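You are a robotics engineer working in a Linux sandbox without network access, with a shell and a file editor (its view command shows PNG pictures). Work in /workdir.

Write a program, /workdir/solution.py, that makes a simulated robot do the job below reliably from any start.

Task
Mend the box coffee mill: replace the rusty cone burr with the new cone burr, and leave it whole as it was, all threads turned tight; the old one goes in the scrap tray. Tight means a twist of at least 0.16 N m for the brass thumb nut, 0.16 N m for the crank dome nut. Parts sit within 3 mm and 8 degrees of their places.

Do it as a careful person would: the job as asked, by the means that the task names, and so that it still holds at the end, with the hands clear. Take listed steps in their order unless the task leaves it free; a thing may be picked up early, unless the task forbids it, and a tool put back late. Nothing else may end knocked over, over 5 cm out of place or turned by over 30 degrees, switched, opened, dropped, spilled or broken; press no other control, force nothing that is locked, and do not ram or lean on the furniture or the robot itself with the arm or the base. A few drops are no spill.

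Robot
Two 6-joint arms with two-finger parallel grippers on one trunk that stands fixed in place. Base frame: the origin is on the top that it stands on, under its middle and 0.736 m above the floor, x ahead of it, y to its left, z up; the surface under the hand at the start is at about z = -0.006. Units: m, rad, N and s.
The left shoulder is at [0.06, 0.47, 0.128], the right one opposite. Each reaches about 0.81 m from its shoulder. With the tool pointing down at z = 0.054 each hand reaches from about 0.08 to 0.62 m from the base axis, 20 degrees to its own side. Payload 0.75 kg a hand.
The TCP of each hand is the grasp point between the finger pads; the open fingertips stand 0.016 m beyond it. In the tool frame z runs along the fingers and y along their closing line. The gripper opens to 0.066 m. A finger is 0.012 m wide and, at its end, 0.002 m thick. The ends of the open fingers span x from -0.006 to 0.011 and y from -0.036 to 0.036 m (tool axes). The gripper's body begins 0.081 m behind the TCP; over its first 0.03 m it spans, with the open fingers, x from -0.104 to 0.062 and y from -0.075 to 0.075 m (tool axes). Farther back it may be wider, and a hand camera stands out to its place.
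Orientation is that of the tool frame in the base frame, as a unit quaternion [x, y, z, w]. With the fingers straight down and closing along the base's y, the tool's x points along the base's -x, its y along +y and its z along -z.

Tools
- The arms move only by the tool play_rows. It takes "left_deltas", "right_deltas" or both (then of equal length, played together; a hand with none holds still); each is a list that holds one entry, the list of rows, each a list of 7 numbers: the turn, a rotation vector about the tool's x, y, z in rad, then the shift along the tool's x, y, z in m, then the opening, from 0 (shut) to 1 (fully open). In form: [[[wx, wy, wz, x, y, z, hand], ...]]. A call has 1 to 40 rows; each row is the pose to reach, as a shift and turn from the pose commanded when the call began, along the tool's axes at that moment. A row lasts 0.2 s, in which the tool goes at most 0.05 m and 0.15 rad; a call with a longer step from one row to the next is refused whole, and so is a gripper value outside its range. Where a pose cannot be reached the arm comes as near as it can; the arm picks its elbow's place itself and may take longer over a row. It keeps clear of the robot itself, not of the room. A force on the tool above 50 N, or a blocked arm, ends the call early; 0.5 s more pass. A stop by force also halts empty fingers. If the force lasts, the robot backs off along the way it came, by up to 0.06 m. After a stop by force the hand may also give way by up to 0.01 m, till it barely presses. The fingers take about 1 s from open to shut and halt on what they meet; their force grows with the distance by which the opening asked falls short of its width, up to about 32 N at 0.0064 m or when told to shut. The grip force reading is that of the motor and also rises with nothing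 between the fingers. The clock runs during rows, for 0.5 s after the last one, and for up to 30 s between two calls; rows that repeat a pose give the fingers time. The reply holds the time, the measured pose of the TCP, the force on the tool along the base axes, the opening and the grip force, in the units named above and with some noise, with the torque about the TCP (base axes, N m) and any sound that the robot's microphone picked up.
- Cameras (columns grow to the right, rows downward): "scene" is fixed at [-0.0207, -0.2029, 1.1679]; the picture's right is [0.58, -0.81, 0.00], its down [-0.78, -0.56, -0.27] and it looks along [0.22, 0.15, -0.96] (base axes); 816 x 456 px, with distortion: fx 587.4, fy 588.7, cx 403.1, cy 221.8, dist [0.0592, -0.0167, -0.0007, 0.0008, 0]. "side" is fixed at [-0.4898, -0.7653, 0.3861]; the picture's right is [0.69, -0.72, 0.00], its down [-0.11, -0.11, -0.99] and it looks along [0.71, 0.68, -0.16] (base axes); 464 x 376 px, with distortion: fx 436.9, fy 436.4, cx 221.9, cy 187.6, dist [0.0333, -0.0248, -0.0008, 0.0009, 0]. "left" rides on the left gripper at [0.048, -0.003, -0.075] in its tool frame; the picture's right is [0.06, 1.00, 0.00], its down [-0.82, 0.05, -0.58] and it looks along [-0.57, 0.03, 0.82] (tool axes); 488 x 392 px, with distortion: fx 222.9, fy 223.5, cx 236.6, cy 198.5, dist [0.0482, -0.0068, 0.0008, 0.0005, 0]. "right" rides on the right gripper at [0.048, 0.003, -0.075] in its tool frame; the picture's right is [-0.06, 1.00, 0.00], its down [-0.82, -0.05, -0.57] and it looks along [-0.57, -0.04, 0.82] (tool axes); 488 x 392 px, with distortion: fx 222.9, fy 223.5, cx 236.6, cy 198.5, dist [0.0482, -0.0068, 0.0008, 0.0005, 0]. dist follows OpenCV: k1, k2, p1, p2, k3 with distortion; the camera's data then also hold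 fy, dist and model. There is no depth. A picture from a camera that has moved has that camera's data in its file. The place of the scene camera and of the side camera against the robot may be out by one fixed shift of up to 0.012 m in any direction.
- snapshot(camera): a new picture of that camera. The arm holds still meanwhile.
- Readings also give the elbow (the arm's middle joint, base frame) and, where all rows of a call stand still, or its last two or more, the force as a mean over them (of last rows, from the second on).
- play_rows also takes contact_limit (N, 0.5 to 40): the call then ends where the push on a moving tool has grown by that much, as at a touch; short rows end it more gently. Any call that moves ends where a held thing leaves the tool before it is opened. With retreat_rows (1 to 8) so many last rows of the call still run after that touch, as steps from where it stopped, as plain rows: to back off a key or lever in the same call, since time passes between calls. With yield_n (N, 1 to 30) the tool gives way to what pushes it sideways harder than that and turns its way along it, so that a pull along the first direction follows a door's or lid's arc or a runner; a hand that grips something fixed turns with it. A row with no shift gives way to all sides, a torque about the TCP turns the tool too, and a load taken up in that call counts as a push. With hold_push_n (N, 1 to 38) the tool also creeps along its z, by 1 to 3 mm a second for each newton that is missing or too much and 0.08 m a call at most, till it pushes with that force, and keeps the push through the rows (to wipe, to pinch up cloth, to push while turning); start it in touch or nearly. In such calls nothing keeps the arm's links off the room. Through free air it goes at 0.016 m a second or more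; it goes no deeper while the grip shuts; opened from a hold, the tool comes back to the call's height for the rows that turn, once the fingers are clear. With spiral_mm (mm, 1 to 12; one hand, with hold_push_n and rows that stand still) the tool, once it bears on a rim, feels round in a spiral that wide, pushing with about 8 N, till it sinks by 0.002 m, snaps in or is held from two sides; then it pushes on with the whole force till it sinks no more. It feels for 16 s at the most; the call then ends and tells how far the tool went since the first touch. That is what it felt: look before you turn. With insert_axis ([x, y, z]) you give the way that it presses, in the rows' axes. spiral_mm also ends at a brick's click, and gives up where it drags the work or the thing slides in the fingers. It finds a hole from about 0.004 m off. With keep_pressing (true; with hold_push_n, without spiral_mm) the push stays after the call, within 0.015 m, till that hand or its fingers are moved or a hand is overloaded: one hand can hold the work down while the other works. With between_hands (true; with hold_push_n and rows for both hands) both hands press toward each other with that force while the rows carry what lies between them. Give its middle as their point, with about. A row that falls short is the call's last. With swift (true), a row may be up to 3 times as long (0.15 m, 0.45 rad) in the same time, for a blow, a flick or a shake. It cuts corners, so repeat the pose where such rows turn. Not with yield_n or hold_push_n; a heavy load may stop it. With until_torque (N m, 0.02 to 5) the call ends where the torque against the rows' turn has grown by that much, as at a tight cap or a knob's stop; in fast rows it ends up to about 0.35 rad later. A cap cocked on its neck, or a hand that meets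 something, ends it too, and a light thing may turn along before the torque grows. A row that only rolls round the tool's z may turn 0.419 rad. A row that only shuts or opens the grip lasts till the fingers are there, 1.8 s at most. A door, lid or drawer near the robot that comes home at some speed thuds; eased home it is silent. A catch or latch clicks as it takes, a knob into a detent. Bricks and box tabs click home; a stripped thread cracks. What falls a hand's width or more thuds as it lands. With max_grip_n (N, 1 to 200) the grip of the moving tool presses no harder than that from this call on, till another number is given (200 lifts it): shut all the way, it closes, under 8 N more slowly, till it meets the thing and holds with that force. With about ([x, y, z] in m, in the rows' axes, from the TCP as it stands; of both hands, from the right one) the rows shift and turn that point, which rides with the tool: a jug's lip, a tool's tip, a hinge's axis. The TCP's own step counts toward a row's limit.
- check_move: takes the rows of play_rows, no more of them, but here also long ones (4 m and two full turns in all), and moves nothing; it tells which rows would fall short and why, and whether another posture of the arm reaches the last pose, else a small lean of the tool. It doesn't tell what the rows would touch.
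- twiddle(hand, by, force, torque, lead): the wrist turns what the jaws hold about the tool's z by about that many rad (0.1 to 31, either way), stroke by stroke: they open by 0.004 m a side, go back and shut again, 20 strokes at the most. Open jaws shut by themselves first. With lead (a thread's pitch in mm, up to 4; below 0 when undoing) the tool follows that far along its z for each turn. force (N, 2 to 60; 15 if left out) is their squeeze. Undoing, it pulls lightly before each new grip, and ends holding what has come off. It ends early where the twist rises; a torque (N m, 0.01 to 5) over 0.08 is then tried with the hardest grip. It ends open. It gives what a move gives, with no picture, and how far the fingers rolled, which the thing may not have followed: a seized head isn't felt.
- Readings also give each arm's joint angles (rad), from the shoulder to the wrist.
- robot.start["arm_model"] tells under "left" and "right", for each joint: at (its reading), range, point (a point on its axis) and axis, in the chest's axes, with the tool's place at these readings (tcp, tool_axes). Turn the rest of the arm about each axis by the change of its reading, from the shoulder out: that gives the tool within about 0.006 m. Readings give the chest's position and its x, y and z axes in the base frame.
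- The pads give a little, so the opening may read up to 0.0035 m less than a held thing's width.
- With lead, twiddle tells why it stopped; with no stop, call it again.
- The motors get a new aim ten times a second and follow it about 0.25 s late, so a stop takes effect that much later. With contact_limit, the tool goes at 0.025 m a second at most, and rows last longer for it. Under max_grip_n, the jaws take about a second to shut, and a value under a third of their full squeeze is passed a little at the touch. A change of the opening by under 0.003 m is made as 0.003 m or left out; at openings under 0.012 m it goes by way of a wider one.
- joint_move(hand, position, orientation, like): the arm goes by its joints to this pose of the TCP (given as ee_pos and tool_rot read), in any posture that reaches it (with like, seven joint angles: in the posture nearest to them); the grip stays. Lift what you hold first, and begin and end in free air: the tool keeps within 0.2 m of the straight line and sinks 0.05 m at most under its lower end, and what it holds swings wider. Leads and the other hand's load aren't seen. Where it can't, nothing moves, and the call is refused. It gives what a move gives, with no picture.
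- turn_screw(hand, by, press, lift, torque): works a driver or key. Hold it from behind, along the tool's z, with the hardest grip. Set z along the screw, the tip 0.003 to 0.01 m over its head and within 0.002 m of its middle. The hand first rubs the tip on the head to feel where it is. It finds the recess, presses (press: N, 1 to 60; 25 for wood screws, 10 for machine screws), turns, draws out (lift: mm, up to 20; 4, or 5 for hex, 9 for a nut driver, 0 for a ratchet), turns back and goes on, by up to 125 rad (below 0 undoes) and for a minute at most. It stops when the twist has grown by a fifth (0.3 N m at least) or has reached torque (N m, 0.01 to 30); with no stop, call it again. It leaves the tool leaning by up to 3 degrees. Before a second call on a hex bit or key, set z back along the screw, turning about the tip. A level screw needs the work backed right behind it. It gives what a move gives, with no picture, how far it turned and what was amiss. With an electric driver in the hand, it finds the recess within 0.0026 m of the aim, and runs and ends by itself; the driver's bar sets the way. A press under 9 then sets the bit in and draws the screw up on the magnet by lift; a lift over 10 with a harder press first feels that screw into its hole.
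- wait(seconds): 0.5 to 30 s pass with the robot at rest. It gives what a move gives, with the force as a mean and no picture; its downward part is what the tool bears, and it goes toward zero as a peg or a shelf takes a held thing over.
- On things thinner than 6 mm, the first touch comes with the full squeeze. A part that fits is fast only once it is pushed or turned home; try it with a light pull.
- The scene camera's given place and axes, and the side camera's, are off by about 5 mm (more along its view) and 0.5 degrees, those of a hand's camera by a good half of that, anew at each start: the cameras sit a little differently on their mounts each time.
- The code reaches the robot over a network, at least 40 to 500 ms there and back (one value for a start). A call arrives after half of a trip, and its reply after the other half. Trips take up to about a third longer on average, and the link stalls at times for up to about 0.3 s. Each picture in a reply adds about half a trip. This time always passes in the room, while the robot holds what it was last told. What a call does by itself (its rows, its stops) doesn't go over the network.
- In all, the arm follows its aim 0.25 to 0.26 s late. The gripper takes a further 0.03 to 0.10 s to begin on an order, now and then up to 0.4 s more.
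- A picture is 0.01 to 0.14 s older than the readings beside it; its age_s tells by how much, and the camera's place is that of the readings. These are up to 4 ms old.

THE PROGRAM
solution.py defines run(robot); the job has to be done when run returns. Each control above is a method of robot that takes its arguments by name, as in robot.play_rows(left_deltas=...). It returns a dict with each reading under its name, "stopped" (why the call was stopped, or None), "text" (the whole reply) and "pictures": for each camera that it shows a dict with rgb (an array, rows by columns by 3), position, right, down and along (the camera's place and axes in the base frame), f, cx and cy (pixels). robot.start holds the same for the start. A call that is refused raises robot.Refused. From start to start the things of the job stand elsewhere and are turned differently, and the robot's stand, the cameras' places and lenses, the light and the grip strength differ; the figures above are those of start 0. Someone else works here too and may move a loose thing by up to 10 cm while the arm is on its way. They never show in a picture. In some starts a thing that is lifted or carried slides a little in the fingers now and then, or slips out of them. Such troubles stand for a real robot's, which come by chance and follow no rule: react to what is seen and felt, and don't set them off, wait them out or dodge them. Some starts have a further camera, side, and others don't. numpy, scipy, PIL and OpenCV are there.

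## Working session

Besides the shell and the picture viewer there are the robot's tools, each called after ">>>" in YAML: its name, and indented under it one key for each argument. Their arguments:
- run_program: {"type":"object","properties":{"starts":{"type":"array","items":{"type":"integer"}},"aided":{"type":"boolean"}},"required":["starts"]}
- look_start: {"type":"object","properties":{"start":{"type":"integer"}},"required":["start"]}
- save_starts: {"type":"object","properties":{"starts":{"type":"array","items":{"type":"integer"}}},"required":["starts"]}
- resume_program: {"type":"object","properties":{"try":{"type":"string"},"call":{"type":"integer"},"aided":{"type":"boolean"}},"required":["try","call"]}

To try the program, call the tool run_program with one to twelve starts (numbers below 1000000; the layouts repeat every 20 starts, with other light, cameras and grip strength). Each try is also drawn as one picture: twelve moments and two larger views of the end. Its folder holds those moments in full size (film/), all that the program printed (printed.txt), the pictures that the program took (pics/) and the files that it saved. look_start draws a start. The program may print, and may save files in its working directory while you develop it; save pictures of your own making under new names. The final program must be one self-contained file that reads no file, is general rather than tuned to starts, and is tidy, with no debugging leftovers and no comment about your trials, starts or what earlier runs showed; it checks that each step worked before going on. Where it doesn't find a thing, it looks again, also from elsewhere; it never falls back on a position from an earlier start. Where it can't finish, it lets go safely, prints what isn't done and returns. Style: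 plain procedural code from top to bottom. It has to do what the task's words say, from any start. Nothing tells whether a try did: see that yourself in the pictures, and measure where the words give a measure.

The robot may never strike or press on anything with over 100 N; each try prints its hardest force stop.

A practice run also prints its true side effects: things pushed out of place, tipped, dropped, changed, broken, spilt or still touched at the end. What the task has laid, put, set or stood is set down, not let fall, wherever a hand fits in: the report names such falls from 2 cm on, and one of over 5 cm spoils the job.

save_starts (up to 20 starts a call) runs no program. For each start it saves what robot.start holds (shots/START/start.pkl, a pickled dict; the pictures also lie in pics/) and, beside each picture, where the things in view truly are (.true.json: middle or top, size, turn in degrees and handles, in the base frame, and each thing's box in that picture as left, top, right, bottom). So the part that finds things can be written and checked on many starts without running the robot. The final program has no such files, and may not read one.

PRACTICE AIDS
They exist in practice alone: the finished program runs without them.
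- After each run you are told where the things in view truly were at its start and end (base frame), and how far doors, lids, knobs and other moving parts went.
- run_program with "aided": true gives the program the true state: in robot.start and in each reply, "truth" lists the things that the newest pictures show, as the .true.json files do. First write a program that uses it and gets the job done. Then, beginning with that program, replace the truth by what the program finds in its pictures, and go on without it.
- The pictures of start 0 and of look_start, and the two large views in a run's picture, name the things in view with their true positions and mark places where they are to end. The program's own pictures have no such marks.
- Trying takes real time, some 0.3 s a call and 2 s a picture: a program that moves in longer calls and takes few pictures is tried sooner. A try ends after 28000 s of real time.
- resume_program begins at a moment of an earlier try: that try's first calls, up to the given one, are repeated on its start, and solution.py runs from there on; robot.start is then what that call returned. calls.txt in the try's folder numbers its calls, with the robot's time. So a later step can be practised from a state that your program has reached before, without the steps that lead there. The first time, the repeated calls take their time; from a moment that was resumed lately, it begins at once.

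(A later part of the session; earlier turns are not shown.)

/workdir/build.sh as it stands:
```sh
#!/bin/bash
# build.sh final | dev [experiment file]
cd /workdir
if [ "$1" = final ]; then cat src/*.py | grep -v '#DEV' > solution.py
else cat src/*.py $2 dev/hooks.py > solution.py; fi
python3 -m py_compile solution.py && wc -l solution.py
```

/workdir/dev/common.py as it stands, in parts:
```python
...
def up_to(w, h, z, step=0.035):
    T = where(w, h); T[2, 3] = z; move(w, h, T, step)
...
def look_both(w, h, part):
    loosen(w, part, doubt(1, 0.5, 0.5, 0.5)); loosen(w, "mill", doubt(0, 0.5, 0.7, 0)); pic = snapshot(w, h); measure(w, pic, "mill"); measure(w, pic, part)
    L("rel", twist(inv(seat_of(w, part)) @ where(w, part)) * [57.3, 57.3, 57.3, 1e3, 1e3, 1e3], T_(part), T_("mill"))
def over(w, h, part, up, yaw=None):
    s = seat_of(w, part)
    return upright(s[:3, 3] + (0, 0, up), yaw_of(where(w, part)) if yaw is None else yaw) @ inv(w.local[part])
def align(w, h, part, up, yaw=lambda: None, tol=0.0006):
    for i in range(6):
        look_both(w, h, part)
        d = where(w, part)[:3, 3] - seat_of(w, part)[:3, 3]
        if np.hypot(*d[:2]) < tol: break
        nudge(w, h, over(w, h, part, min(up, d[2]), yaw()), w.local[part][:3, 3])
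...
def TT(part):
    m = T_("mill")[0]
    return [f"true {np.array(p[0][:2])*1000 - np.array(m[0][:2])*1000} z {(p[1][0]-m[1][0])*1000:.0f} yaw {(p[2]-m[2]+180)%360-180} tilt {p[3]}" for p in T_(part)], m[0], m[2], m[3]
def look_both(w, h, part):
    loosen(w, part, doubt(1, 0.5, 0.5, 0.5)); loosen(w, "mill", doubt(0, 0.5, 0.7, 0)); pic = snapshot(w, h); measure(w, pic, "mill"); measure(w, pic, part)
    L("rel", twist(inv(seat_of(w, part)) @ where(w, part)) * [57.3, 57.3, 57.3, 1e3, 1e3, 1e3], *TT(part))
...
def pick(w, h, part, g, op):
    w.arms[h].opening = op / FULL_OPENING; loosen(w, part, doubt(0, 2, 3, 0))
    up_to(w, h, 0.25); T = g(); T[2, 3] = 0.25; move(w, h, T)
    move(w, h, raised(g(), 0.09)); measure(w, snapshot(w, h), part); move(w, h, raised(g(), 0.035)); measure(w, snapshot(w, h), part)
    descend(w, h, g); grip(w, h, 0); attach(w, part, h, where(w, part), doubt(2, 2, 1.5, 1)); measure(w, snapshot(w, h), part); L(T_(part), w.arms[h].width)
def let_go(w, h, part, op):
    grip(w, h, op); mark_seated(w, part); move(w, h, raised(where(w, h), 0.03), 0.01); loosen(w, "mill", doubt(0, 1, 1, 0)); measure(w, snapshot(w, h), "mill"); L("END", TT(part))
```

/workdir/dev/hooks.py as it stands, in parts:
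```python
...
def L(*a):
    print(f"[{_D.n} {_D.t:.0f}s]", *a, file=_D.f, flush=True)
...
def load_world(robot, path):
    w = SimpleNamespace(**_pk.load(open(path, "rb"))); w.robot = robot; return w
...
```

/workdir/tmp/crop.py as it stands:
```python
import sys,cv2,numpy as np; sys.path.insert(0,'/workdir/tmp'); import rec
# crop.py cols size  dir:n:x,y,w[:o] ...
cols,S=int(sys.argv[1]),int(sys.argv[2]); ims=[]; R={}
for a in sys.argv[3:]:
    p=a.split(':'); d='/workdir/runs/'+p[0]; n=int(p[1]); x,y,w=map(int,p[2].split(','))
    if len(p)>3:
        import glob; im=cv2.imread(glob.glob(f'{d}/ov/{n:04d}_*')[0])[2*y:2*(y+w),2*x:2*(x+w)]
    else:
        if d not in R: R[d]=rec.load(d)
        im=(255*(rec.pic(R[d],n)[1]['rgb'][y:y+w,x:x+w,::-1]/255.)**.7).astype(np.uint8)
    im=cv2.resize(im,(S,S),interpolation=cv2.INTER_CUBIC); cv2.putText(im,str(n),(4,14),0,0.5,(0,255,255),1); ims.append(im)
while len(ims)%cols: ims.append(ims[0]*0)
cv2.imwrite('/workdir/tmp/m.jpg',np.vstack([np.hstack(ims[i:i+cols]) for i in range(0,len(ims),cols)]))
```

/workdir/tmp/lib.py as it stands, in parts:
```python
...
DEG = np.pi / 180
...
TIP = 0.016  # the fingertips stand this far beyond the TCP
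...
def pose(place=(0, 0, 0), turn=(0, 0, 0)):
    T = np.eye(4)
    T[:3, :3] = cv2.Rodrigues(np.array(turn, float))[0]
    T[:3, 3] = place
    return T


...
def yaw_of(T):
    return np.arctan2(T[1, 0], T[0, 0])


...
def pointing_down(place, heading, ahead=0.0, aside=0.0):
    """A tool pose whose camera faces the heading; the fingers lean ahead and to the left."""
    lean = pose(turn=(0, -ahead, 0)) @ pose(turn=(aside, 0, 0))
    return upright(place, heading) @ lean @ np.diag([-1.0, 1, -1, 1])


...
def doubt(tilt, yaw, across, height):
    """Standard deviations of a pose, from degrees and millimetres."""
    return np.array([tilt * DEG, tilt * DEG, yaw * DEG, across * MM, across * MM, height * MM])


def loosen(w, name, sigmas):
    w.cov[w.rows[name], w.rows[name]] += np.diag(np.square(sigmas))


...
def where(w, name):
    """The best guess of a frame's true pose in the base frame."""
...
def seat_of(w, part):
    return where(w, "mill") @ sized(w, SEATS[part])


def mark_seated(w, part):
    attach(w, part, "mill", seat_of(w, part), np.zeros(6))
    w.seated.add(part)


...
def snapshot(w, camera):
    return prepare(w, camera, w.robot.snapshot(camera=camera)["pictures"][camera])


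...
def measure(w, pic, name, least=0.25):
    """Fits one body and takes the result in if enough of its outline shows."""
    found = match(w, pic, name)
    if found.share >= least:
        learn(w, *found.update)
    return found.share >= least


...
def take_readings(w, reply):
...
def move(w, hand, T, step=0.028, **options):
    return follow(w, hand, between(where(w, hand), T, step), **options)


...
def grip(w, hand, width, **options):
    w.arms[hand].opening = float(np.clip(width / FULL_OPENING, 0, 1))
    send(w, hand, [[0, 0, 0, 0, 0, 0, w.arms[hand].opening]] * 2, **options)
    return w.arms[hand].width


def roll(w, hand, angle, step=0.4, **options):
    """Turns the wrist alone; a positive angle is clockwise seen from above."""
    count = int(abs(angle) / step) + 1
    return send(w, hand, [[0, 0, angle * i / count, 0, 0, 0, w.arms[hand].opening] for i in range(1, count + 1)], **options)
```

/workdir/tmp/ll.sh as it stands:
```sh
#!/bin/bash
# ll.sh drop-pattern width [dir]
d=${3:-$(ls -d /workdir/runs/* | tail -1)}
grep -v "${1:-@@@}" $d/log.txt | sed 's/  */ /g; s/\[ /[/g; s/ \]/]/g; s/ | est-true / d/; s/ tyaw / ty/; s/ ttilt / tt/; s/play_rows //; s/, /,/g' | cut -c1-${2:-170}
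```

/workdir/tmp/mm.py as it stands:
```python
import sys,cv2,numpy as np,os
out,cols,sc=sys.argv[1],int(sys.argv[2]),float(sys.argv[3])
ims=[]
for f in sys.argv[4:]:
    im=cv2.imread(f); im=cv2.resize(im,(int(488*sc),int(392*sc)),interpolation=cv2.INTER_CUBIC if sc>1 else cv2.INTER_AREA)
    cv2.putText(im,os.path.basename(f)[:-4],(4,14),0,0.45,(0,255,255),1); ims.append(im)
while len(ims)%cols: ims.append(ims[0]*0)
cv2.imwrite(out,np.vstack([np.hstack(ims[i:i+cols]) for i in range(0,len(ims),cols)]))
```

```bash
cd /workdir; tmp/ll.sh "see l mill OK\|  \. [^!]*$" 150
```

```text
[1 855s] see l new burr OK 0.58 chi 0.4 [-0.4 0. 0. 0. -0.2 -0.] [267. 25.8 151.3] yaw -77.1 lean [0.5 -0.2] d[1.1 0.8 -2.6] ty-76.0 tt1
[1 855s] rel [-0.1 0.6 -88.6 -0.9 -0.3 60.8] ['true [0. 0.] z 160 yaw 2.0 tilt 1'] [0.266,0.025,0.09] -78.0 0
[3 858s] see l new burr OK 0.49 chi 0.3 [-0. -0.1 0. 0.1 -0. -0.1] [267.7 26.5 118.6] yaw -78.7 lean [0.1 0.] d[1.7 1.5 -2.3] ty-78.0 tt1
[3 858s] rel [-0.1 0.1 -90.2 -0.1 -0.2 28.1] ['true [0. 0.] z 127 yaw 0.0 tilt 1'] [0.266,0.025,0.09] -78.0 0
[5 861s] see l new burr OK 0.68 chi 0.3 [0.1 -0.2 0. 0.1 0. -0.] [267. 25.9 89.3] yaw -78.7 lean [-0.2 0.6] d[1. 1.1 -2.7] ty-78.0 tt1
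[5 861s] rel [-0.4 -0.6 -90.1 -0.5 -0.5 -1.3] ['true [0. 0.] z 99 yaw 0.0 tilt 1'] [0.266,0.025,0.09] -78.0 0
[8 864s] END (['true [0. 0.] z 99 yaw 1.0 tilt 0'],[0.266,0.025,0.09],-78.0,0)
[12 874s] see l ring burr OK 0.53 chi 1.2 [-0. -0. -0. 1. 2.6 -0.7] [298.4 501.3 -8.8] yaw 80.2 lean [0. 0.] d[7.4 3.3 -1.5] ty-8.0 tt0
[14 876s] see l ring burr OK 0.45 chi 3.0 [0.1 0. 0. -0.8 -0.2 -1.4] [299.3 500.9 -9.6] yaw 80.2 lean [0. 0.] d[8.3 2.9 -2.2] ty-8.0 tt0
[16 879s] miss [-0. -0. -0.5 -0.7 0.2 -0.1]
[18 880s] see l ring burr OK 0.43 chi 1.5 [-0.5 -0.1 -0. 0.5 -0.2 -1.5] [299.4 501.4 -11.1] yaw 80.2 lean [-0.6 -0.] d[8.3 2.4 -3.7] ty-8.0 tt0
[18 880s] [([0.291,0.499,0.004],[-0.007,0.015],-8.0,0)] 0.0515
[21 888s] see l ring burr OK 0.52 chi 0.3 [0.2 -0.2 0. -0. 0.1 -0.1] [264.9 22.1 204.5] yaw 11.0 lean [0. -0.7] d[2.9 1. -3.1] ty-78.0 tt1
[21 888s] rel [0.7 -0.1 -0.5 -4.1 -3.5 114.7] ['true [-4. -4.] z 214 yaw 0.0 tilt 1'] [0.266,0.025,0.09] -78.0 0
[23 890s] see l ring burr OK 0.50 chi 0.2 [-0. -0.1 -0. 0. -0. -0.] [270.9 29. 181.2] yaw 11.3 lean [-0.1 -0.3] d[2.9 1. -3.4] ty-77.0 tt1
[23 890s] rel [0.3 -0.2 -0.1 3.2 1.9 91.4] ['true [2. 3.] z 191 yaw 1.0 tilt 1'] [0.266,0.025,0.09] -78.0 0
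[25 893s] see l ring burr OK 0.56 chi 0.2 [-0.1 0.2 -0. 0. -0. -0.] [267.9 27.6 132.] yaw 11.7 lean [0.2 0.5] d[2. 0.7 -3.6] ty-77.0 tt1
[25 893s] rel [-0.4 0.3 0.4 0.5 1. 42.2] ['true [0. 2.] z 142 yaw 1.0 tilt 1'] [0.266,0.025,0.09] -78.0 0
[27 896s] see l ring burr OK 0.58 chi 0.3 [0.1 -0.2 0. 0.1 0. 0.] [268. 24.8 111.4] yaw 11.2 lean [-0.4 0.1] d[1.9 0.8 -4.2] ty-77.0 tt1
[27 896s] rel [-0.2 -0.4 -0.1 0.3 -1.8 21.6] ['true [0. -1.] z 122 yaw 1.0 tilt 1'] [0.266,0.025,0.09] -78.0 0
[28 896s] see l ring burr OK 0.57 chi 0.0 [0. -0. 0. 0. 0. 0.] [268.1 24.7 111.4] yaw 11.2 lean [-0.5 0.2] d[2. 0.7 -4.2] ty-77.0 tt1
[28 896s] rel [-0.3 -0.5 -0.1 0.4 -1.8 21.6] ['true [0. -1.] z 122 yaw 1.0 tilt 1'] [0.266,0.025,0.09] -78.0 0
[30 898s] see l ring burr OK 0.60 chi 0.1 [-0. -0. -0. 0. -0. -0.] [267.3 27.3 110.6] yaw 11.2 lean [-0.3 -0.5] d[2.2 1.2 -4.] ty-77.0 tt1
[30 898s] rel [0.4 -0.4 -0.1 -0. 1. 20.8] ['true [-1. 1.] z 121 yaw 1.0 tilt 1'] [0.266,0.025,0.09] -78.0 0
[32 899s] see l ring burr OK 0.57 chi 0.0 [-0. 0. -0. -0. 0. 0.] [267.5 26.2 110.8] yaw 11.2 lean [-0.3 -0.2] d[2.4 0.1 -3.9] ty-77.0 tt1
[32 899s] rel [0.2 -0.4 -0.1 0.1 0.2 20.9] ['true [-1. 1.] z 121 yaw 1.0 tilt 1'] [0.266,0.025,0.09] -78.0 0
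[34 902s] see l ring burr OK 0.69 chi 1.1 [0.3 0.2 0. -0.3 0.4 0.4] [267.8 23.9 88.3] yaw 11.3 lean [-0. -0.1] d[1.7 0.9 -3.3] ty-77.0 tt1
[34 902s] rel [0.1 -0. -0. 0. -2. -1.5] ['true [0. -2.] z 99 yaw 1.0 tilt 1'] [0.266,0.025,0.09] -78.0 0
[37 905s] END (['true [0. -2.] z 99 yaw 1.0 tilt 0'],[0.266,0.025,0.09],-78.0,0)
[41 913s] see l hopper OK 0.60 chi 2.5 [0.2 0.3 0.1 -1. 1.4 -1.9] [453. 451.1 -9.5] yaw 25.3 lean [0. 0.] d[10. 0.1 -1.2] ty26.0 tt0
[43 915s] see l hopper OK 0.57 chi 1.9 [0.1 0. -0.1 -1.3 0.2 -0.9] [452.8 450.6 -9.6] yaw 25.3 lean [0. 0.] d[9.8 -0.4 -1.2] ty26.0 tt0
[45 918s] miss [0. 0.2 0. -0.5 -0.2 0.7]
[47 920s] see l hopper OK 0.48 chi 0.6 [-0.1 -0.1 0. 0.8 -0.2 -0.3] [453. 450.9 -9.9] yaw 25.3 lean [-0.1 0.1] d[8. -0. -1.6] ty26.0 tt0
[47 920s] [([0.445,0.451,0.026],[-0.007,0.06],26.0,0)] 0.004
[50 926s] see l hopper OK 0.41 chi 1.5 [-0. -0.4 0.6 0.3 0.2 0.5] [264.7 28.4 200.9] yaw -33.4 lean [0.1 -0.2] d[2.7 1.3 -0.8] ty-33.0 tt0
[50 926s] rel [0.2 0.2 0.2 -4.9 0.4 115.3] ['true [-4. 2.] z 209 yaw 45.0 tilt 0'] [0.266,0.025,0.09] -78.0 0
[52 929s] see l hopper OK 0.44 chi 0.6 [0. -0.2 -0.1 0.3 0.1 0.] [271.6 24.7 161.5] yaw -33.4 lean [-0.2 0.1] d[2.5 0.8 -1.1] ty-33.0 tt0
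[52 929s] rel [0.1 -0.3 0.2 3.3 0.8 76.] ['true [3. -1.] z 170 yaw 45.0 tilt 0'] [0.266,0.025,0.09] -78.0 0
[54 932s] see l hopper OK 0.44 chi 0.2 [-0.1 -0. 0.1 0. -0. 0.] [268.2 26.3 131.4] yaw -33.4 lean [-0.1 0.1] d[2.2 1.3 -1.3] ty-33.0 tt0
[54 932s] rel [-0. -0.1 0.3 -0.3 0.3 45.8] ['true [0. 0.] z 140 yaw 45.0 tilt 0'] [0.266,0.025,0.09] -78.0 0
[55 932s] see l hopper OK 0.45 chi 0.1 [-0. 0. 0. 0. -0. 0.] [268.3 26.1 131.2] yaw -33.4 lean [-0.1 0.1] d[2.3 1.2 -1.4] ty-33.0 tt0
[55 932s] rel [-0. -0.1 0.3 -0.3 0.3 45.6] ['true [0. 0.] z 140 yaw 45.0 tilt 0'] [0.266,0.025,0.09] -78.0 0
[57 934s] see l hopper OK 0.47 chi 0.2 [0. -0.1 0. 0.1 0.1 0.] [267.9 25.5 123.] yaw -33.9 lean [0. 0.1] d[1.9 1.6 -1.7] ty-33.0 tt0
[57 934s] rel [-0.1 -0. -0.2 0.1 -0.5 37.4] ['true [0. -1.] z 132 yaw 45.0 tilt 0'] [0.266,0.025,0.09] -78.0 0
[59 936s] see l hopper OK 0.45 chi 0.6 [-0.1 0. 0.3 -0. -0.1 0.] [268.9 26.3 118.7] yaw -33.3 lean [-0.1 0.1] d[1.8 1.3 -2.] ty-33.0 tt0
[59 936s] rel [-0. -0.2 0.4 0.6 0.6 33.1] ['true [1. 0.] z 127 yaw 45.0 tilt 0'] [0.266,0.025,0.09] -78.0 0
[61 938s] see l hopper OK 0.47 chi 0.8 [0.2 -0.1 -0.3 0.1 0.3 -0.] [267.5 27.4 100.5] yaw -33.7 lean [-0.2 -0.3] d[1.4 1.2 -2.1] ty-33.0 tt0
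[61 938s] rel [0.4 -0. -0. -0.9 0.8 15.] ['true [0. 1.] z 109 yaw 45.0 tilt 0'] [0.266,0.025,0.09] -78.0 0
[63 941s] see l hopper OK 0.50 chi 0.3 [-0.1 -0.1 0.1 0.1 0. 0.1] [267.6 25.7 85.7] yaw -33.8 lean [-0.1 -0.1] d[1.5 1.6 -1.9] ty-33.0 tt0
[63 941s] rel [0.1 0. -0.1 0.4 -0.7 0.2] ['true [0. -1.] z 95 yaw 45.0 tilt 0'] [0.266,0.025,0.09] -78.0 0
[63 941s] real 106.11685848236084 cpu 4.698850856
```

```bash
cd /workdir; tail -1 runs/017_start4/calls.txt; cat dev/common.py - > dev/e11.py <<'E'
def run(robot):
    w = load_world(robot, "/workdir/runs/017_start4/st/0063.pkl"); h = "left"
    take_readings(w, robot.start); s = w.scale; let_go(w, h, "hopper", 0.02)
    part = "near thumb nut"; head = yaw_of(where(w, "mill")) - 45 * DEG
    pick(w, h, part, lambda: pointing_down(where(w, part)[:3, 3] + (0, 0, 0.005 + TIP), head + 0.8) @ pose((-0.001, 0, 0)), 0.04)
    up_to(w, h, 0.22)
    move(w, h, over(w, h, part, 0.07)); look_both(w, h, part)
    move(w, h, over(w, h, part, 0.03)); look_both(w, h, part)
    move(w, h, over(w, h, part, 0.016), 0.005); align(w, h, part, 0.016, tol=0.0007)
    move(w, h, over(w, h, part, 0.004), 0.004); look_both(w, h, part)
    for i in range(26):
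        roll(w, h, 1.6, until_torque=0.1, max_grip_n=8, **({"hold_push_n": 2} if i < 4 else {})); q = w.arms[h].q[5]
        grip(w, h, 0.034); roll(w, h, -1.6); loosen(w, "mill", doubt(0, 1, 1, 0))
        if i == 0: mark_seated(w, part)
        measure(w, snapshot(w, h), "mill"); L("stroke", i, TT(part), (where(w, h)[:3, 3] - seat_of(w, part)[:3, 3]) * 1000)
        if abs(yaw_of(where(w, "mill")) - 45 * DEG - head) > 0.1: break
        grip(w, h, 0)
E
./build.sh dev dev/e11.py
```

```text
594 941.1 s snapshot
880 solution.py
```

>>> resume_program:
  try: "runs/017_start4"
  call: 594
  aided: true

```text
start 4: the program ran to its end; ended at 1228 s after 156 calls; force stops 0; side effects: cm box is still touched; picture: runs/018_start4/film.png
truly, at the start (base frame, m): new cone burr middle [0.472, 0.077, 0.009], turned 8.0 degrees; ring burr middle [0.272, 0.018, 0.103], turned -81.0 degrees; bean hopper middle [0.272, 0.018, 0.122], turned -36.0 degrees; mill crank middle [0.226, 0.011, 0.184], turned -171.0 degrees; brass thumb nut middle [0.21, 0.064, 0.127], turned 110.0 degrees; brass thumb nut middle [0.335, -0.028, 0.127], turned -135.0 degrees; crank dome nut middle [0.272, 0.018, 0.186], turned -81.0 degrees; rusty cone burr middle [0.272, 0.018, 0.108], turned -81.0 degrees; scrap top [0.24, 0.332, -0.004], turned -42.0 degrees; box coffee mill middle [0.272, 0.018, 0.09], turned -81.0 degrees; scrap tray middle [0.24, 0.332, 0.006], turned -42.0 degrees; box mill drawer middle [0.257, 0.016, 0.022], slid to 0.0 (shut 0.0, open 0.077); burr card middle [0.305, -0.26, -0.005], turned -81.0 degrees; water flask middle [0.014, 0.12, 0.031], turned -90.0 degrees
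truly, at the end (base frame, m): new cone burr middle [0.261, 0.021, 0.108], turned -81.0 degrees; ring burr middle [0.262, 0.02, 0.103], turned -79.0 degrees; bean hopper middle [0.261, 0.021, 0.122], turned -36.0 degrees; mill crank middle [0.204, 0.178, 0.013], turned -171.0 degrees; brass thumb nut middle [0.049, 0.118, 0.005], turned 140.0 degrees; brass thumb nut middle [0.437, 0.311, 0.0], turned 174.0 degrees; crank dome nut middle [0.377, 0.251, 0.002], turned -153.0 degrees; rusty cone burr middle [0.33, 0.178, 0.009], turned -62.0 degrees; scrap top [0.24, 0.332, -0.004], turned -42.0 degrees; box coffee mill middle [0.26, 0.022, 0.09], turned -81.0 degrees; box mill drawer middle [0.246, 0.019, 0.022], slid to 0.0 (shut 0.0, open 0.077); water flask middle [0.012, 0.12, 0.031], turned -88.0 degrees; burr card middle [0.305, -0.26, -0.005], turned -81.0 degrees; scrap tray middle [0.24, 0.332, 0.006], turned -42.0 degrees; coffee mill leaflet middle [0.594, -0.202, 0.119], turned -85.0 degrees
truly, parts that move: box mill drawer slides from 0 (shut) to 77 (open) mm: 0 at the start, 0 to 0 on the way, 0 at the end
```

```bash
cd /workdir; tmp/ll.sh "see l mill OK" 400 | grep -v "\. l [0-9]* \[[^]]*\] p [^!]*$" | sed "s/. l [0-9]* \[[^]]*\] {[^}]*} p \[[^]]*\]//" | cut -c1-190
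```

```text
[3 944s] END (['true [0. -1.] z 95 yaw 45.0 tilt 0'],[0.266,0.025,0.09],-78.0,0)
[7 954s] see l near thumb nut OK 0.46 chi 0.8 [0. -0. -0. 2.2 0.1 -0.2] [362.7 332.6 -9.6] yaw 10.2 lean [0. 0.] d[6.7 1.6 -2.4] ty-16.0 tt0
[9 956s] see l near thumb nut OK 0.46 chi 2.0 [0. 0.1 0. -1.7 -0.5 -0.2] [361.7 332. -9.6] yaw 10.2 lean [0. 0.] d[5.7 1. -2.4] ty-16.0 tt0
[13 960s] miss [0.3 0.1 0. 0.5 -0.1 0.5]
[15 962s] see l near thumb nut OK 0.44 chi 1.8 [0. 3.1 -0. 0.9 -0.6 -0.5] [362.5 331.5 -10.2] yaw 10.1 lean [3. 0.5] d[5.9 0.6 -3.9] ty-17.0 tt0
[15 962s] [([0.357,0.331,0.001],[-0.006,0.008],-17.0,0),([0.437,0.311,0.0],[-0.007,0.007],174.0,0)] 0.024
[18 968s] see l near thumb nut OK 0.50 chi 0.9 [-0.9 0.5 0. -0.3 -0.4 0.5] [201.3 66.1 185.2] yaw 10.1 lean [0.3 0.8] d[2.3 1.2 -1.5] ty-18.0 tt3
[18 968s] rel [-0.7 0.5 -1.4 -2.6 -1.3 68.6] ['true [-67. 40.] z 193 yaw 60.0 tilt 3','true [171. 286.] z 0 yaw -108.0 tilt 0'] [0.266,0.025,0.09] -78.0 0
[20 969s] see l near thumb nut OK 0.48 chi 1.2 [-0.6 1.3 -0. -0.3 -0. -0.3] [201.8 66.3 148.6] yaw 10.0 lean [1.4 1.] d[2. 0.4 -2.2] ty-18.0 tt4
[20 969s] rel [-0.8 1.5 -1.6 -1.8 -0.8 31.9] ['true [-66. 41.] z 157 yaw 60.0 tilt 4','true [171. 286.] z 0 yaw -108.0 tilt 0'] [0.266,0.025,0.09] -78.0 0
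[22 972s] see l near thumb nut OK 0.49 chi 0.8 [0.1 0.7 -0. -0.1 0.2 -0.2] [203.2 69.1 133.7] yaw 10.2 lean [0.6 0.1] d[2.3 1.1 -3.] ty-18.0 tt5
[22 972s] rel [-0. 0.6 -1.4 0.4 1.7 17.1] ['true [-65. 43.] z 142 yaw 60.0 tilt 5','true [171. 286.] z 0 yaw -108.0 tilt 0'] [0.266,0.025,0.09] -78.0 0
[24 973s] see l near thumb nut OK 0.46 chi 0.4 [0.1 0.5 -0. -0.1 0. -0.1] [203.2 67.3 133.4] yaw 10.2 lean [1. 0.6] d[1.4 0.4 -3.4] ty-18.0 tt5
[24 973s] rel [-0.4 1.1 -1.4 0.5 0.1 16.7] ['true [-64. 42.] z 142 yaw 60.0 tilt 5','true [171. 286.] z 0 yaw -108.0 tilt 0'] [0.266,0.025,0.09] -78.0 0
[26 975s] see l near thumb nut OK 0.46 chi 0.3 [0. 0.2 -0. -0. -0.1 0.] [203.6 64.4 129.2] yaw 9.9 lean [-0. 0.8] d[1.6 0.5 -2.5] ty-18.0 tt6
[26 975s] rel [-0.8 0.1 -1.7 0.2 -2.5 12.6] ['true [-64. 39.] z 137 yaw 60.0 tilt 6','true [171. 286.] z 0 yaw -108.0 tilt 0'] [0.266,0.025,0.09] -78.0 0
[27 978s]  F [-2.6,4.3,3.5] Tz 0.01 w 0.0245 q6 -0.051 
[30 981s] stroke 0 (['true [-65. 38.] z 126 yaw -38.0 tilt 36','true [171. 286.] z 0 yaw -108.0 tilt 0'],[0.266,0.025,0.09],-78.0,0) [-0.8 -1.5 29.9]
[32 986s]  F [-1.9,-4.7,6.8] Tz 0.03 w 0.0267 q6 -0.045 
[34 989s] . l 5 [0. 0. -91.7 0. 0. 0.] p [199.2 75.3 148.8] F [0.5,-0.6,0.4] Tz -0.04 w 0.0338 q6 1.534 !{'heard': 'thud'}
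[35 989s] stroke 1 (['true [-216. 92.] z -6 yaw -141.0 tilt 90','true [172. 285.] z 0 yaw -107.0 tilt 0'],[0.265,0.026,0.09],-79.0,0) [-1.2 -3.3 26.8]
[37 996s]  F [0.1,-4.4,6.0] Tz 0.06 w 0.006 q6 -0.051 
[40 999s] stroke 2 (['true [-216. 93.] z -6 yaw -142.0 tilt 90','true [172. 286.] z 0 yaw -108.0 tilt 0'],[0.265,0.025,0.09],-78.0,0) [-0.7 -1.4 24.4]
[42 1006s]  F [-0.4,-2.4,4.1] Tz 0.07 w 0.006 q6 -0.047 
[45 1009s] stroke 3 (['true [-216. 94.] z -6 yaw -142.0 tilt 90','true [172. 287.] z 0 yaw -108.0 tilt 0'],[0.265,0.024,0.09],-78.0,0) [0.1 -0.8 22.1]
[47 1016s]  F [-1.1,-1.4,2.9] Tz 0.04 w 0.0065 q6 -0.042 
[50 1020s] stroke 4 (['true [-215. 94.] z -6 yaw -142.0 tilt 90','true [173. 287.] z 0 yaw -108.0 tilt 0'],[0.264,0.024,0.09],-78.0,0) [0.1 -0.3 20.]
[52 1026s]  F [-0.9,-0.7,1.9] Tz 0.0 w 0.0065 q6 -0.047 
[55 1030s] stroke 5 (['true [-215. 93.] z -6 yaw -141.0 tilt 90','true [173. 286.] z 0 yaw -107.0 tilt 0'],[0.264,0.025,0.09],-79.0,0) [0.3 -1.1 19.7]
[57 1036s]  F [-1.8,5.4,0.3] Tz 0.06 w 0.0065 q6 -0.042 
[60 1040s] stroke 6 (['true [-215. 94.] z -6 yaw -141.0 tilt 90','true [173. 287.] z 0 yaw -107.0 tilt 0'],[0.264,0.024,0.09],-79.0,0) [0.8 0.6 19.7]
[62 1046s]  F [-0.8,-1.5,2.0] Tz 0.01 w 0.0065 q6 -0.045 
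[65 1050s] stroke 7 (['true [-215. 93.] z -6 yaw -141.0 tilt 90','true [173. 286.] z 0 yaw -107.0 tilt 0'],[0.264,0.025,0.09],-79.0,0) [1.3 -0.5 19.7]
[67 1056s]  F [-0.6,-2.1,2.7] Tz 0.06 w 0.0065 q6 -0.047 
[70 1060s] stroke 8 (['true [-214. 93.] z -6 yaw -141.0 tilt 90','true [174. 286.] z 0 yaw -107.0 tilt 0'],[0.263,0.025,0.09],-79.0,0) [0.2 -0.7 19.2]
[72 1066s]  F [-1.1,0.4,0.1] Tz 0.04 w 0.0067 q6 -0.044 
[75 1069s] stroke 9 (['true [-214. 93.] z -6 yaw -141.0 tilt 90','true [174. 286.] z 0 yaw -107.0 tilt 0'],[0.263,0.025,0.09],-79.0,0) [0.5 -1.1 19.3]
[77 1076s]  F [-1.3,4.9,-0.6] Tz 0.03 w 0.0065 q6 -0.047 
[80 1079s] stroke 10 (['true [-214. 93.] z -6 yaw -141.0 tilt 90','true [174. 286.] z 0 yaw -107.0 tilt 0'],[0.263,0.025,0.09],-79.0,0) [0.3 -0.8 19.5]
[82 1086s]  F [-3.1,3.5,-0.3] Tz 0.05 w 0.0065 q6 -0.045 
[85 1089s] stroke 11 (['true [-214. 94.] z -6 yaw -141.0 tilt 90','true [174. 287.] z 0 yaw -107.0 tilt 0'],[0.263,0.024,0.09],-79.0,0) [1.4 -1.1 19.1]
[87 1095s]  F [-0.5,-1.0,0.3] Tz 0.12 w 0.0065 q6 -0.044 
[90 1098s] stroke 12 (['true [-213. 94.] z -6 yaw -141.0 tilt 90','true [175. 287.] z 0 yaw -107.0 tilt 0'],[0.262,0.024,0.09],-79.0,0) [1.3 -0.9 19.1]
[92 1104s]  F [-2.7,4.6,-0.2] Tz 0.03 w 0.0065 q6 -0.051 
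[95 1108s] stroke 13 (['true [-213. 94.] z -6 yaw -141.0 tilt 90','true [175. 287.] z 0 yaw -107.0 tilt 0'],[0.262,0.024,0.09],-79.0,0) [1.4 -1. 19.1]
[97 1115s]  F [-0.7,-0.3,-0.4] Tz 0.04 w 0.0067 q6 -0.04 
[100 1118s] stroke 14 (['true [-213. 94.] z -6 yaw -140.0 tilt 90','true [175. 287.] z 0 yaw -106.0 tilt 0'],[0.262,0.024,0.09],-80.0,0) [1.4 -1.3 19.3]
[102 1125s]  F [-2.1,2.8,-0.4] Tz 0.03 w 0.0065 q6 -0.047 
[105 1128s] stroke 15 (['true [-213. 94.] z -6 yaw -140.0 tilt 90','true [175. 287.] z 0 yaw -106.0 tilt 0'],[0.262,0.024,0.09],-80.0,0) [1.7 -0.7 19.4]
[107 1134s]  F [-1.6,2.8,1.0] Tz 0.02 w 0.0067 q6 -0.045 
[110 1138s] stroke 16 (['true [-212. 94.] z -6 yaw -140.0 tilt 90','true [176. 287.] z 0 yaw -106.0 tilt 0'],[0.261,0.024,0.09],-80.0,0) [1.6 -2.1 19.]
[112 1144s]  F [-0.5,-1.2,0.8] Tz 0.04 w 0.0067 q6 -0.045 
[115 1148s] stroke 17 (['true [-212. 94.] z -6 yaw -140.0 tilt 90','true [176. 287.] z 0 yaw -106.0 tilt 0'],[0.261,0.024,0.09],-80.0,0) [1.9 -0.5 18.8]
[117 1154s]  F [-1.8,3.4,-0.3] Tz 0.08 w 0.0065 q6 -0.047 
[120 1158s] stroke 18 (['true [-212. 94.] z -6 yaw -139.0 tilt 90','true [176. 287.] z 0 yaw -105.0 tilt 0'],[0.261,0.024,0.09],-81.0,0) [1.9 -1.5 18.9]
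[122 1164s]  F [-0.9,0.7,0.5] Tz 0.07 w 0.0065 q6 -0.04 
[125 1167s] stroke 19 (['true [-212. 95.] z -6 yaw -140.0 tilt 90','true [176. 288.] z 0 yaw -106.0 tilt 0'],[0.261,0.023,0.09],-80.0,0) [1.8 -0.7 18.6]
[127 1173s]  F [-0.9,-0.3,1.1] Tz 0.0 w 0.0067 q6 -0.044 
[130 1177s] stroke 20 (['true [-212. 95.] z -6 yaw -139.0 tilt 90','true [176. 288.] z 0 yaw -105.0 tilt 0'],[0.261,0.023,0.09],-81.0,0) [1.2 -1.6 18.6]
[132 1183s]  F [-0.9,-0.5,-0.5] Tz 0.05 w 0.0067 q6 -0.04 
[135 1186s] stroke 21 (['true [-212. 95.] z -6 yaw -139.0 tilt 90','true [176. 288.] z 0 yaw -105.0 tilt 0'],[0.261,0.023,0.09],-81.0,0) [1.9 -1.3 18.8]
[137 1192s]  F [-1.5,0.0,-0.4] Tz 0.07 w 0.0067 q6 -0.04 
[140 1195s] stroke 22 (['true [-212. 95.] z -6 yaw -139.0 tilt 90','true [176. 288.] z 0 yaw -105.0 tilt 0'],[0.261,0.023,0.09],-81.0,0) [2.3 -1.4 18.7]
[142 1202s]  F [-2.8,3.0,2.2] Tz 0.02 w 0.0065 q6 -0.044 
[145 1206s] stroke 23 (['true [-211. 96.] z -6 yaw -139.0 tilt 90','true [177. 289.] z 0 yaw -105.0 tilt 0'],[0.26,0.022,0.09],-81.0,0) [1.6 -1.6 18.6]
[147 1212s]  F [-2.3,3.0,0.3] Tz 0.07 w 0.0067 q6 -0.045 
[150 1215s] stroke 24 (['true [-211. 96.] z -6 yaw -139.0 tilt 90','true [177. 289.] z 0 yaw -105.0 tilt 0'],[0.26,0.022,0.09],-81.0,0) [2.1 -0.1 18.3]
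[152 1221s]  F [-1.2,-1.8,0.5] Tz 0.05 w 0.0067 q6 -0.044 
[155 1224s] stroke 25 (['true [-211. 95.] z -6 yaw -138.0 tilt 90','true [177. 288.] z 0 yaw -104.0 tilt 0'],[0.26,0.023,0.09],-82.0,0) [1.3 -1.5 18.8]
[156 1228s] real 405.0764584541321 cpu 5.45906377
```

```bash
cd /workdir; python3 tmp/crop.py 3 390 018_start4:9:190,60,100 018_start4:15:185,110,110 018_start4:20:185,100,110 018_start4:9:190,60,100:o 018_start4:15:185,110,110:o 018_start4:20:185,100,110:o; cat tmp/dims.py
```

```text
import sys,pickle,rec,glob,lib
from lib import *
np.set_printoptions(suppress=True,precision=2,linewidth=200)
P=dict(a=6,za=164.5,b=4,zb=177,c=3,zc=188.4,sr=3,sz=134,rb=12.5,ro=26,rh=22,c0=15.3,z1=6,c1=15.3,c2=11,z2=20,nk=11,z3=31,seat=33.4,seatz=96)
def shapes(P):
    p=SimpleNamespace(**P)
    SHAPES['mill'][3:]=[lathe(IRON,[(p.seat,92),(p.seat,p.seatz),(0,p.seatz)]),block(STEEL,(-p.a,-p.a,96),(p.a,p.a,p.za)),block(STEEL,(-p.b,-p.b,p.za),(p.b,p.b,p.zb)),lathe(STEEL,[(p.c,p.zb),(p.c,p.zc),(0,p.zc)])]+[lathe(STEEL,[(p.sr,92),(p.sr,p.sz),(0,p.sz)],(s*STUD,-s*STUD)) for s in(1,-1)]
    SHAPES['ring burr']=[lathe(STEEL,[(17,0),(p.ro,0),(p.ro,p.rh),(p.rb,p.rh),(17,0.1)])]
    SHAPES['rusty burr']=[lathe(RUST,[(0,0),(p.c0,0),(p.c1,p.z1),(p.nk,p.z2),(p.nk,p.z3),(0,p.z3)])]
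shapes(P); V=[]
for d,ns in (('013_start4',(27,41,43,46,48,70,82,84,87,89,111,125,127)),('008_start4',(50,52,54))):
    R=rec.load('../runs/'+d)
    for n in ns:
        w=SimpleNamespace(**pickle.load(open(f'../runs/{d}/st/{n:04d}.pkl','rb'))); c,p=rec.pic(R,n); pic=prepare(w,c,p); measure(w,pic,'mill',0.1); V.append((w,pic))
def score(P,sel):
    shapes(P); tot=0;n=0
    for w,pic in V:
        cam=inv(where(w,pic['camera'])); mine=[];oth=[]
        for part in ['mill',*w.seated]:
            for i,s in enumerate(placed(SHAPES[part],cam@where(w,part),w.scale)): (mine if (part,i) in sel else oth).append(s)
        if not mine: continue
        pic['spacing']=1.5; e=visible_edges(pic,mine,oth)
        if not len(e['weight']): continue
        o,s=probe(pic,e,4); tot+=(e['weight']*(s*np.exp(-.5*(o/.8)**2)).max(1)).sum(); n+=e['weight'].sum()
    return tot/n
G={'a za':[('mill',4)],'b zb':[('mill',5)],'c zc':[('mill',6)],'sr sz':[('mill',7),('mill',8)],'rb ro rh':[('ring burr',0)],'c0 c1 z1 nk z2 z3':[('rusty burr',0)],'seat seatz':[('mill',3)]}
for ks,sel in G.items():
    for rep in range(2):
        for k in ks.split():
            xs=P[k]+np.arange(-4,5)*(0.5 if 'z' in k or k=='rh' else 0.25)/(rep+1); ys=np.array([score({**P,k:x},sel) for x in xs])
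            wt=np.exp((ys-ys.max())/0.004); P[k]=round(float((xs*wt).sum()/wt.sum()),2)
    print({k:P[k] for k in ks.split()},round(ys.max(),2),flush=True)
```

View /workdir/tmp/m.jpg

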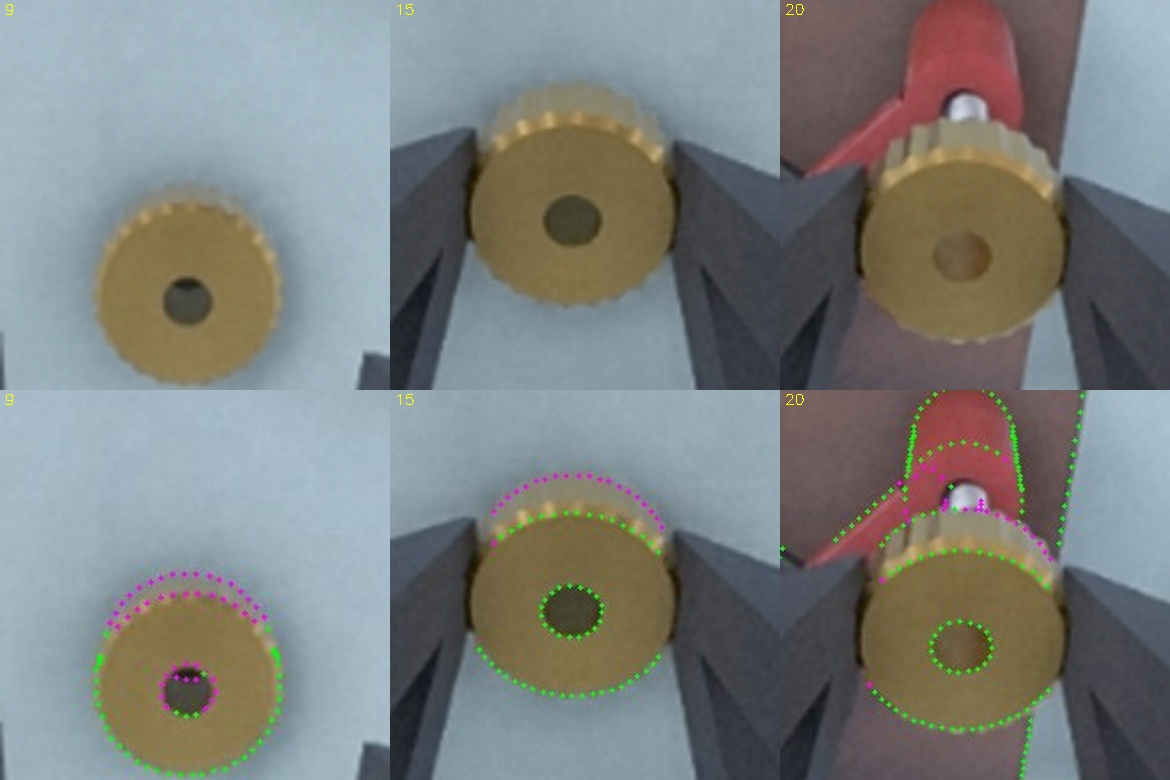

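```bash
cd /workdir; ls runs/008_start4/ov runs/004_start4/ov runs/009_start4/ov | tr '\n' ' '; python3 tmp/mm.py tmp/m.jpg 4 0.6 $(ls runs/008_start4/ov/* | head -16)
```

```text
runs/004_start4/ov: 0002_r.jpg 0004_l.jpg 0005_s.jpg 0007_r.jpg 0009_r.jpg 0011_r.jpg 0014_l.jpg 0016_l.jpg 0018_l.jpg 0024_l.jpg 0030_l.jpg 0036_l.jpg 0038_l.jpg 0040_l.jpg 0042_l.jpg  runs/008_start4/ov: 0003_l.jpg 0005_r.jpg 0008_l.jpg 0016_l.jpg 0019_r.jpg 0021_r.jpg 0023_r.jpg 0025_l.jpg 0032_l.jpg 0034_l.jpg 0036_r.jpg 0039_l.jpg 0047_l.jpg 0050_r.jpg 0052_r.jpg 0054_r.jpg 0056_r.jpg  runs/009_start4/ov: 0003_l.jpg 0005_l.jpg 0012_l.jpg 0015_l.jpg 0018_l.jpg 0021_l.jpg 0024_l.jpg 0027_l.jpg 0030_l.jpg 0033_l.jpg 0036_l.jpg 0040_l.jpg 0042_l.jpg 0046_l.jpg 0054_l.jpg 0057_l.jpg 0059_l.jpg 0066_l.jpg 0069_l.jpg 0072_l.jpg 0075_l.jpg 0078_l.jpg 0081_l.jpg 0084_l.jpg 0087_l.jpg 0090_l.jpg 0094_l.jpg 0096_l.jpg 0100_l.jpg 0108_l.jpg 
```

View /workdir/tmp/m.jpg

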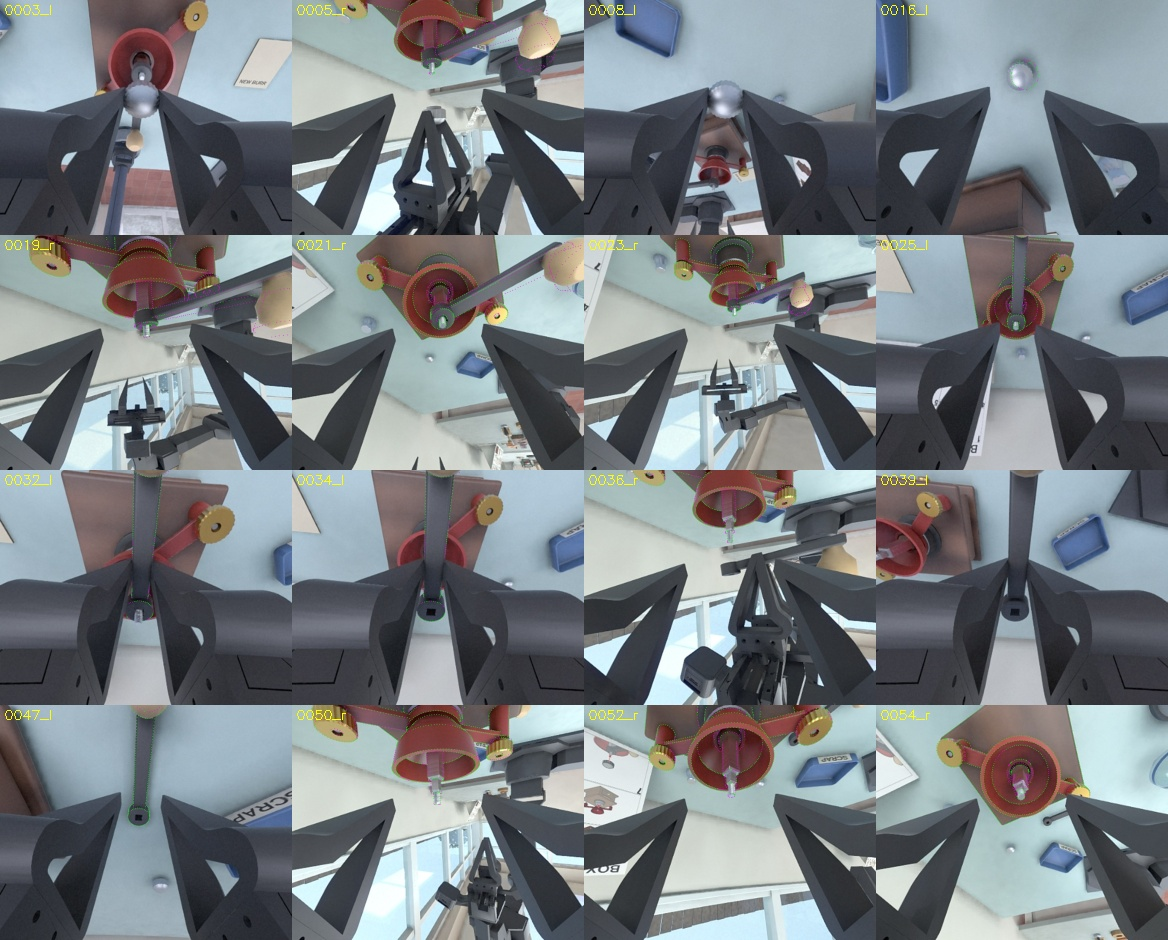

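```bash
cd /workdir; python3 tmp/crop.py 4 290 008_start4:3:185,105,110 008_start4:5:205,160,70 008_start4:8:185,115,100 008_start4:16:205,95,70 008_start4:32:195,180,90 008_start4:34:190,180,90 008_start4:36:215,80,230 008_start4:47:195,145,70
```

```text
(no output)
```

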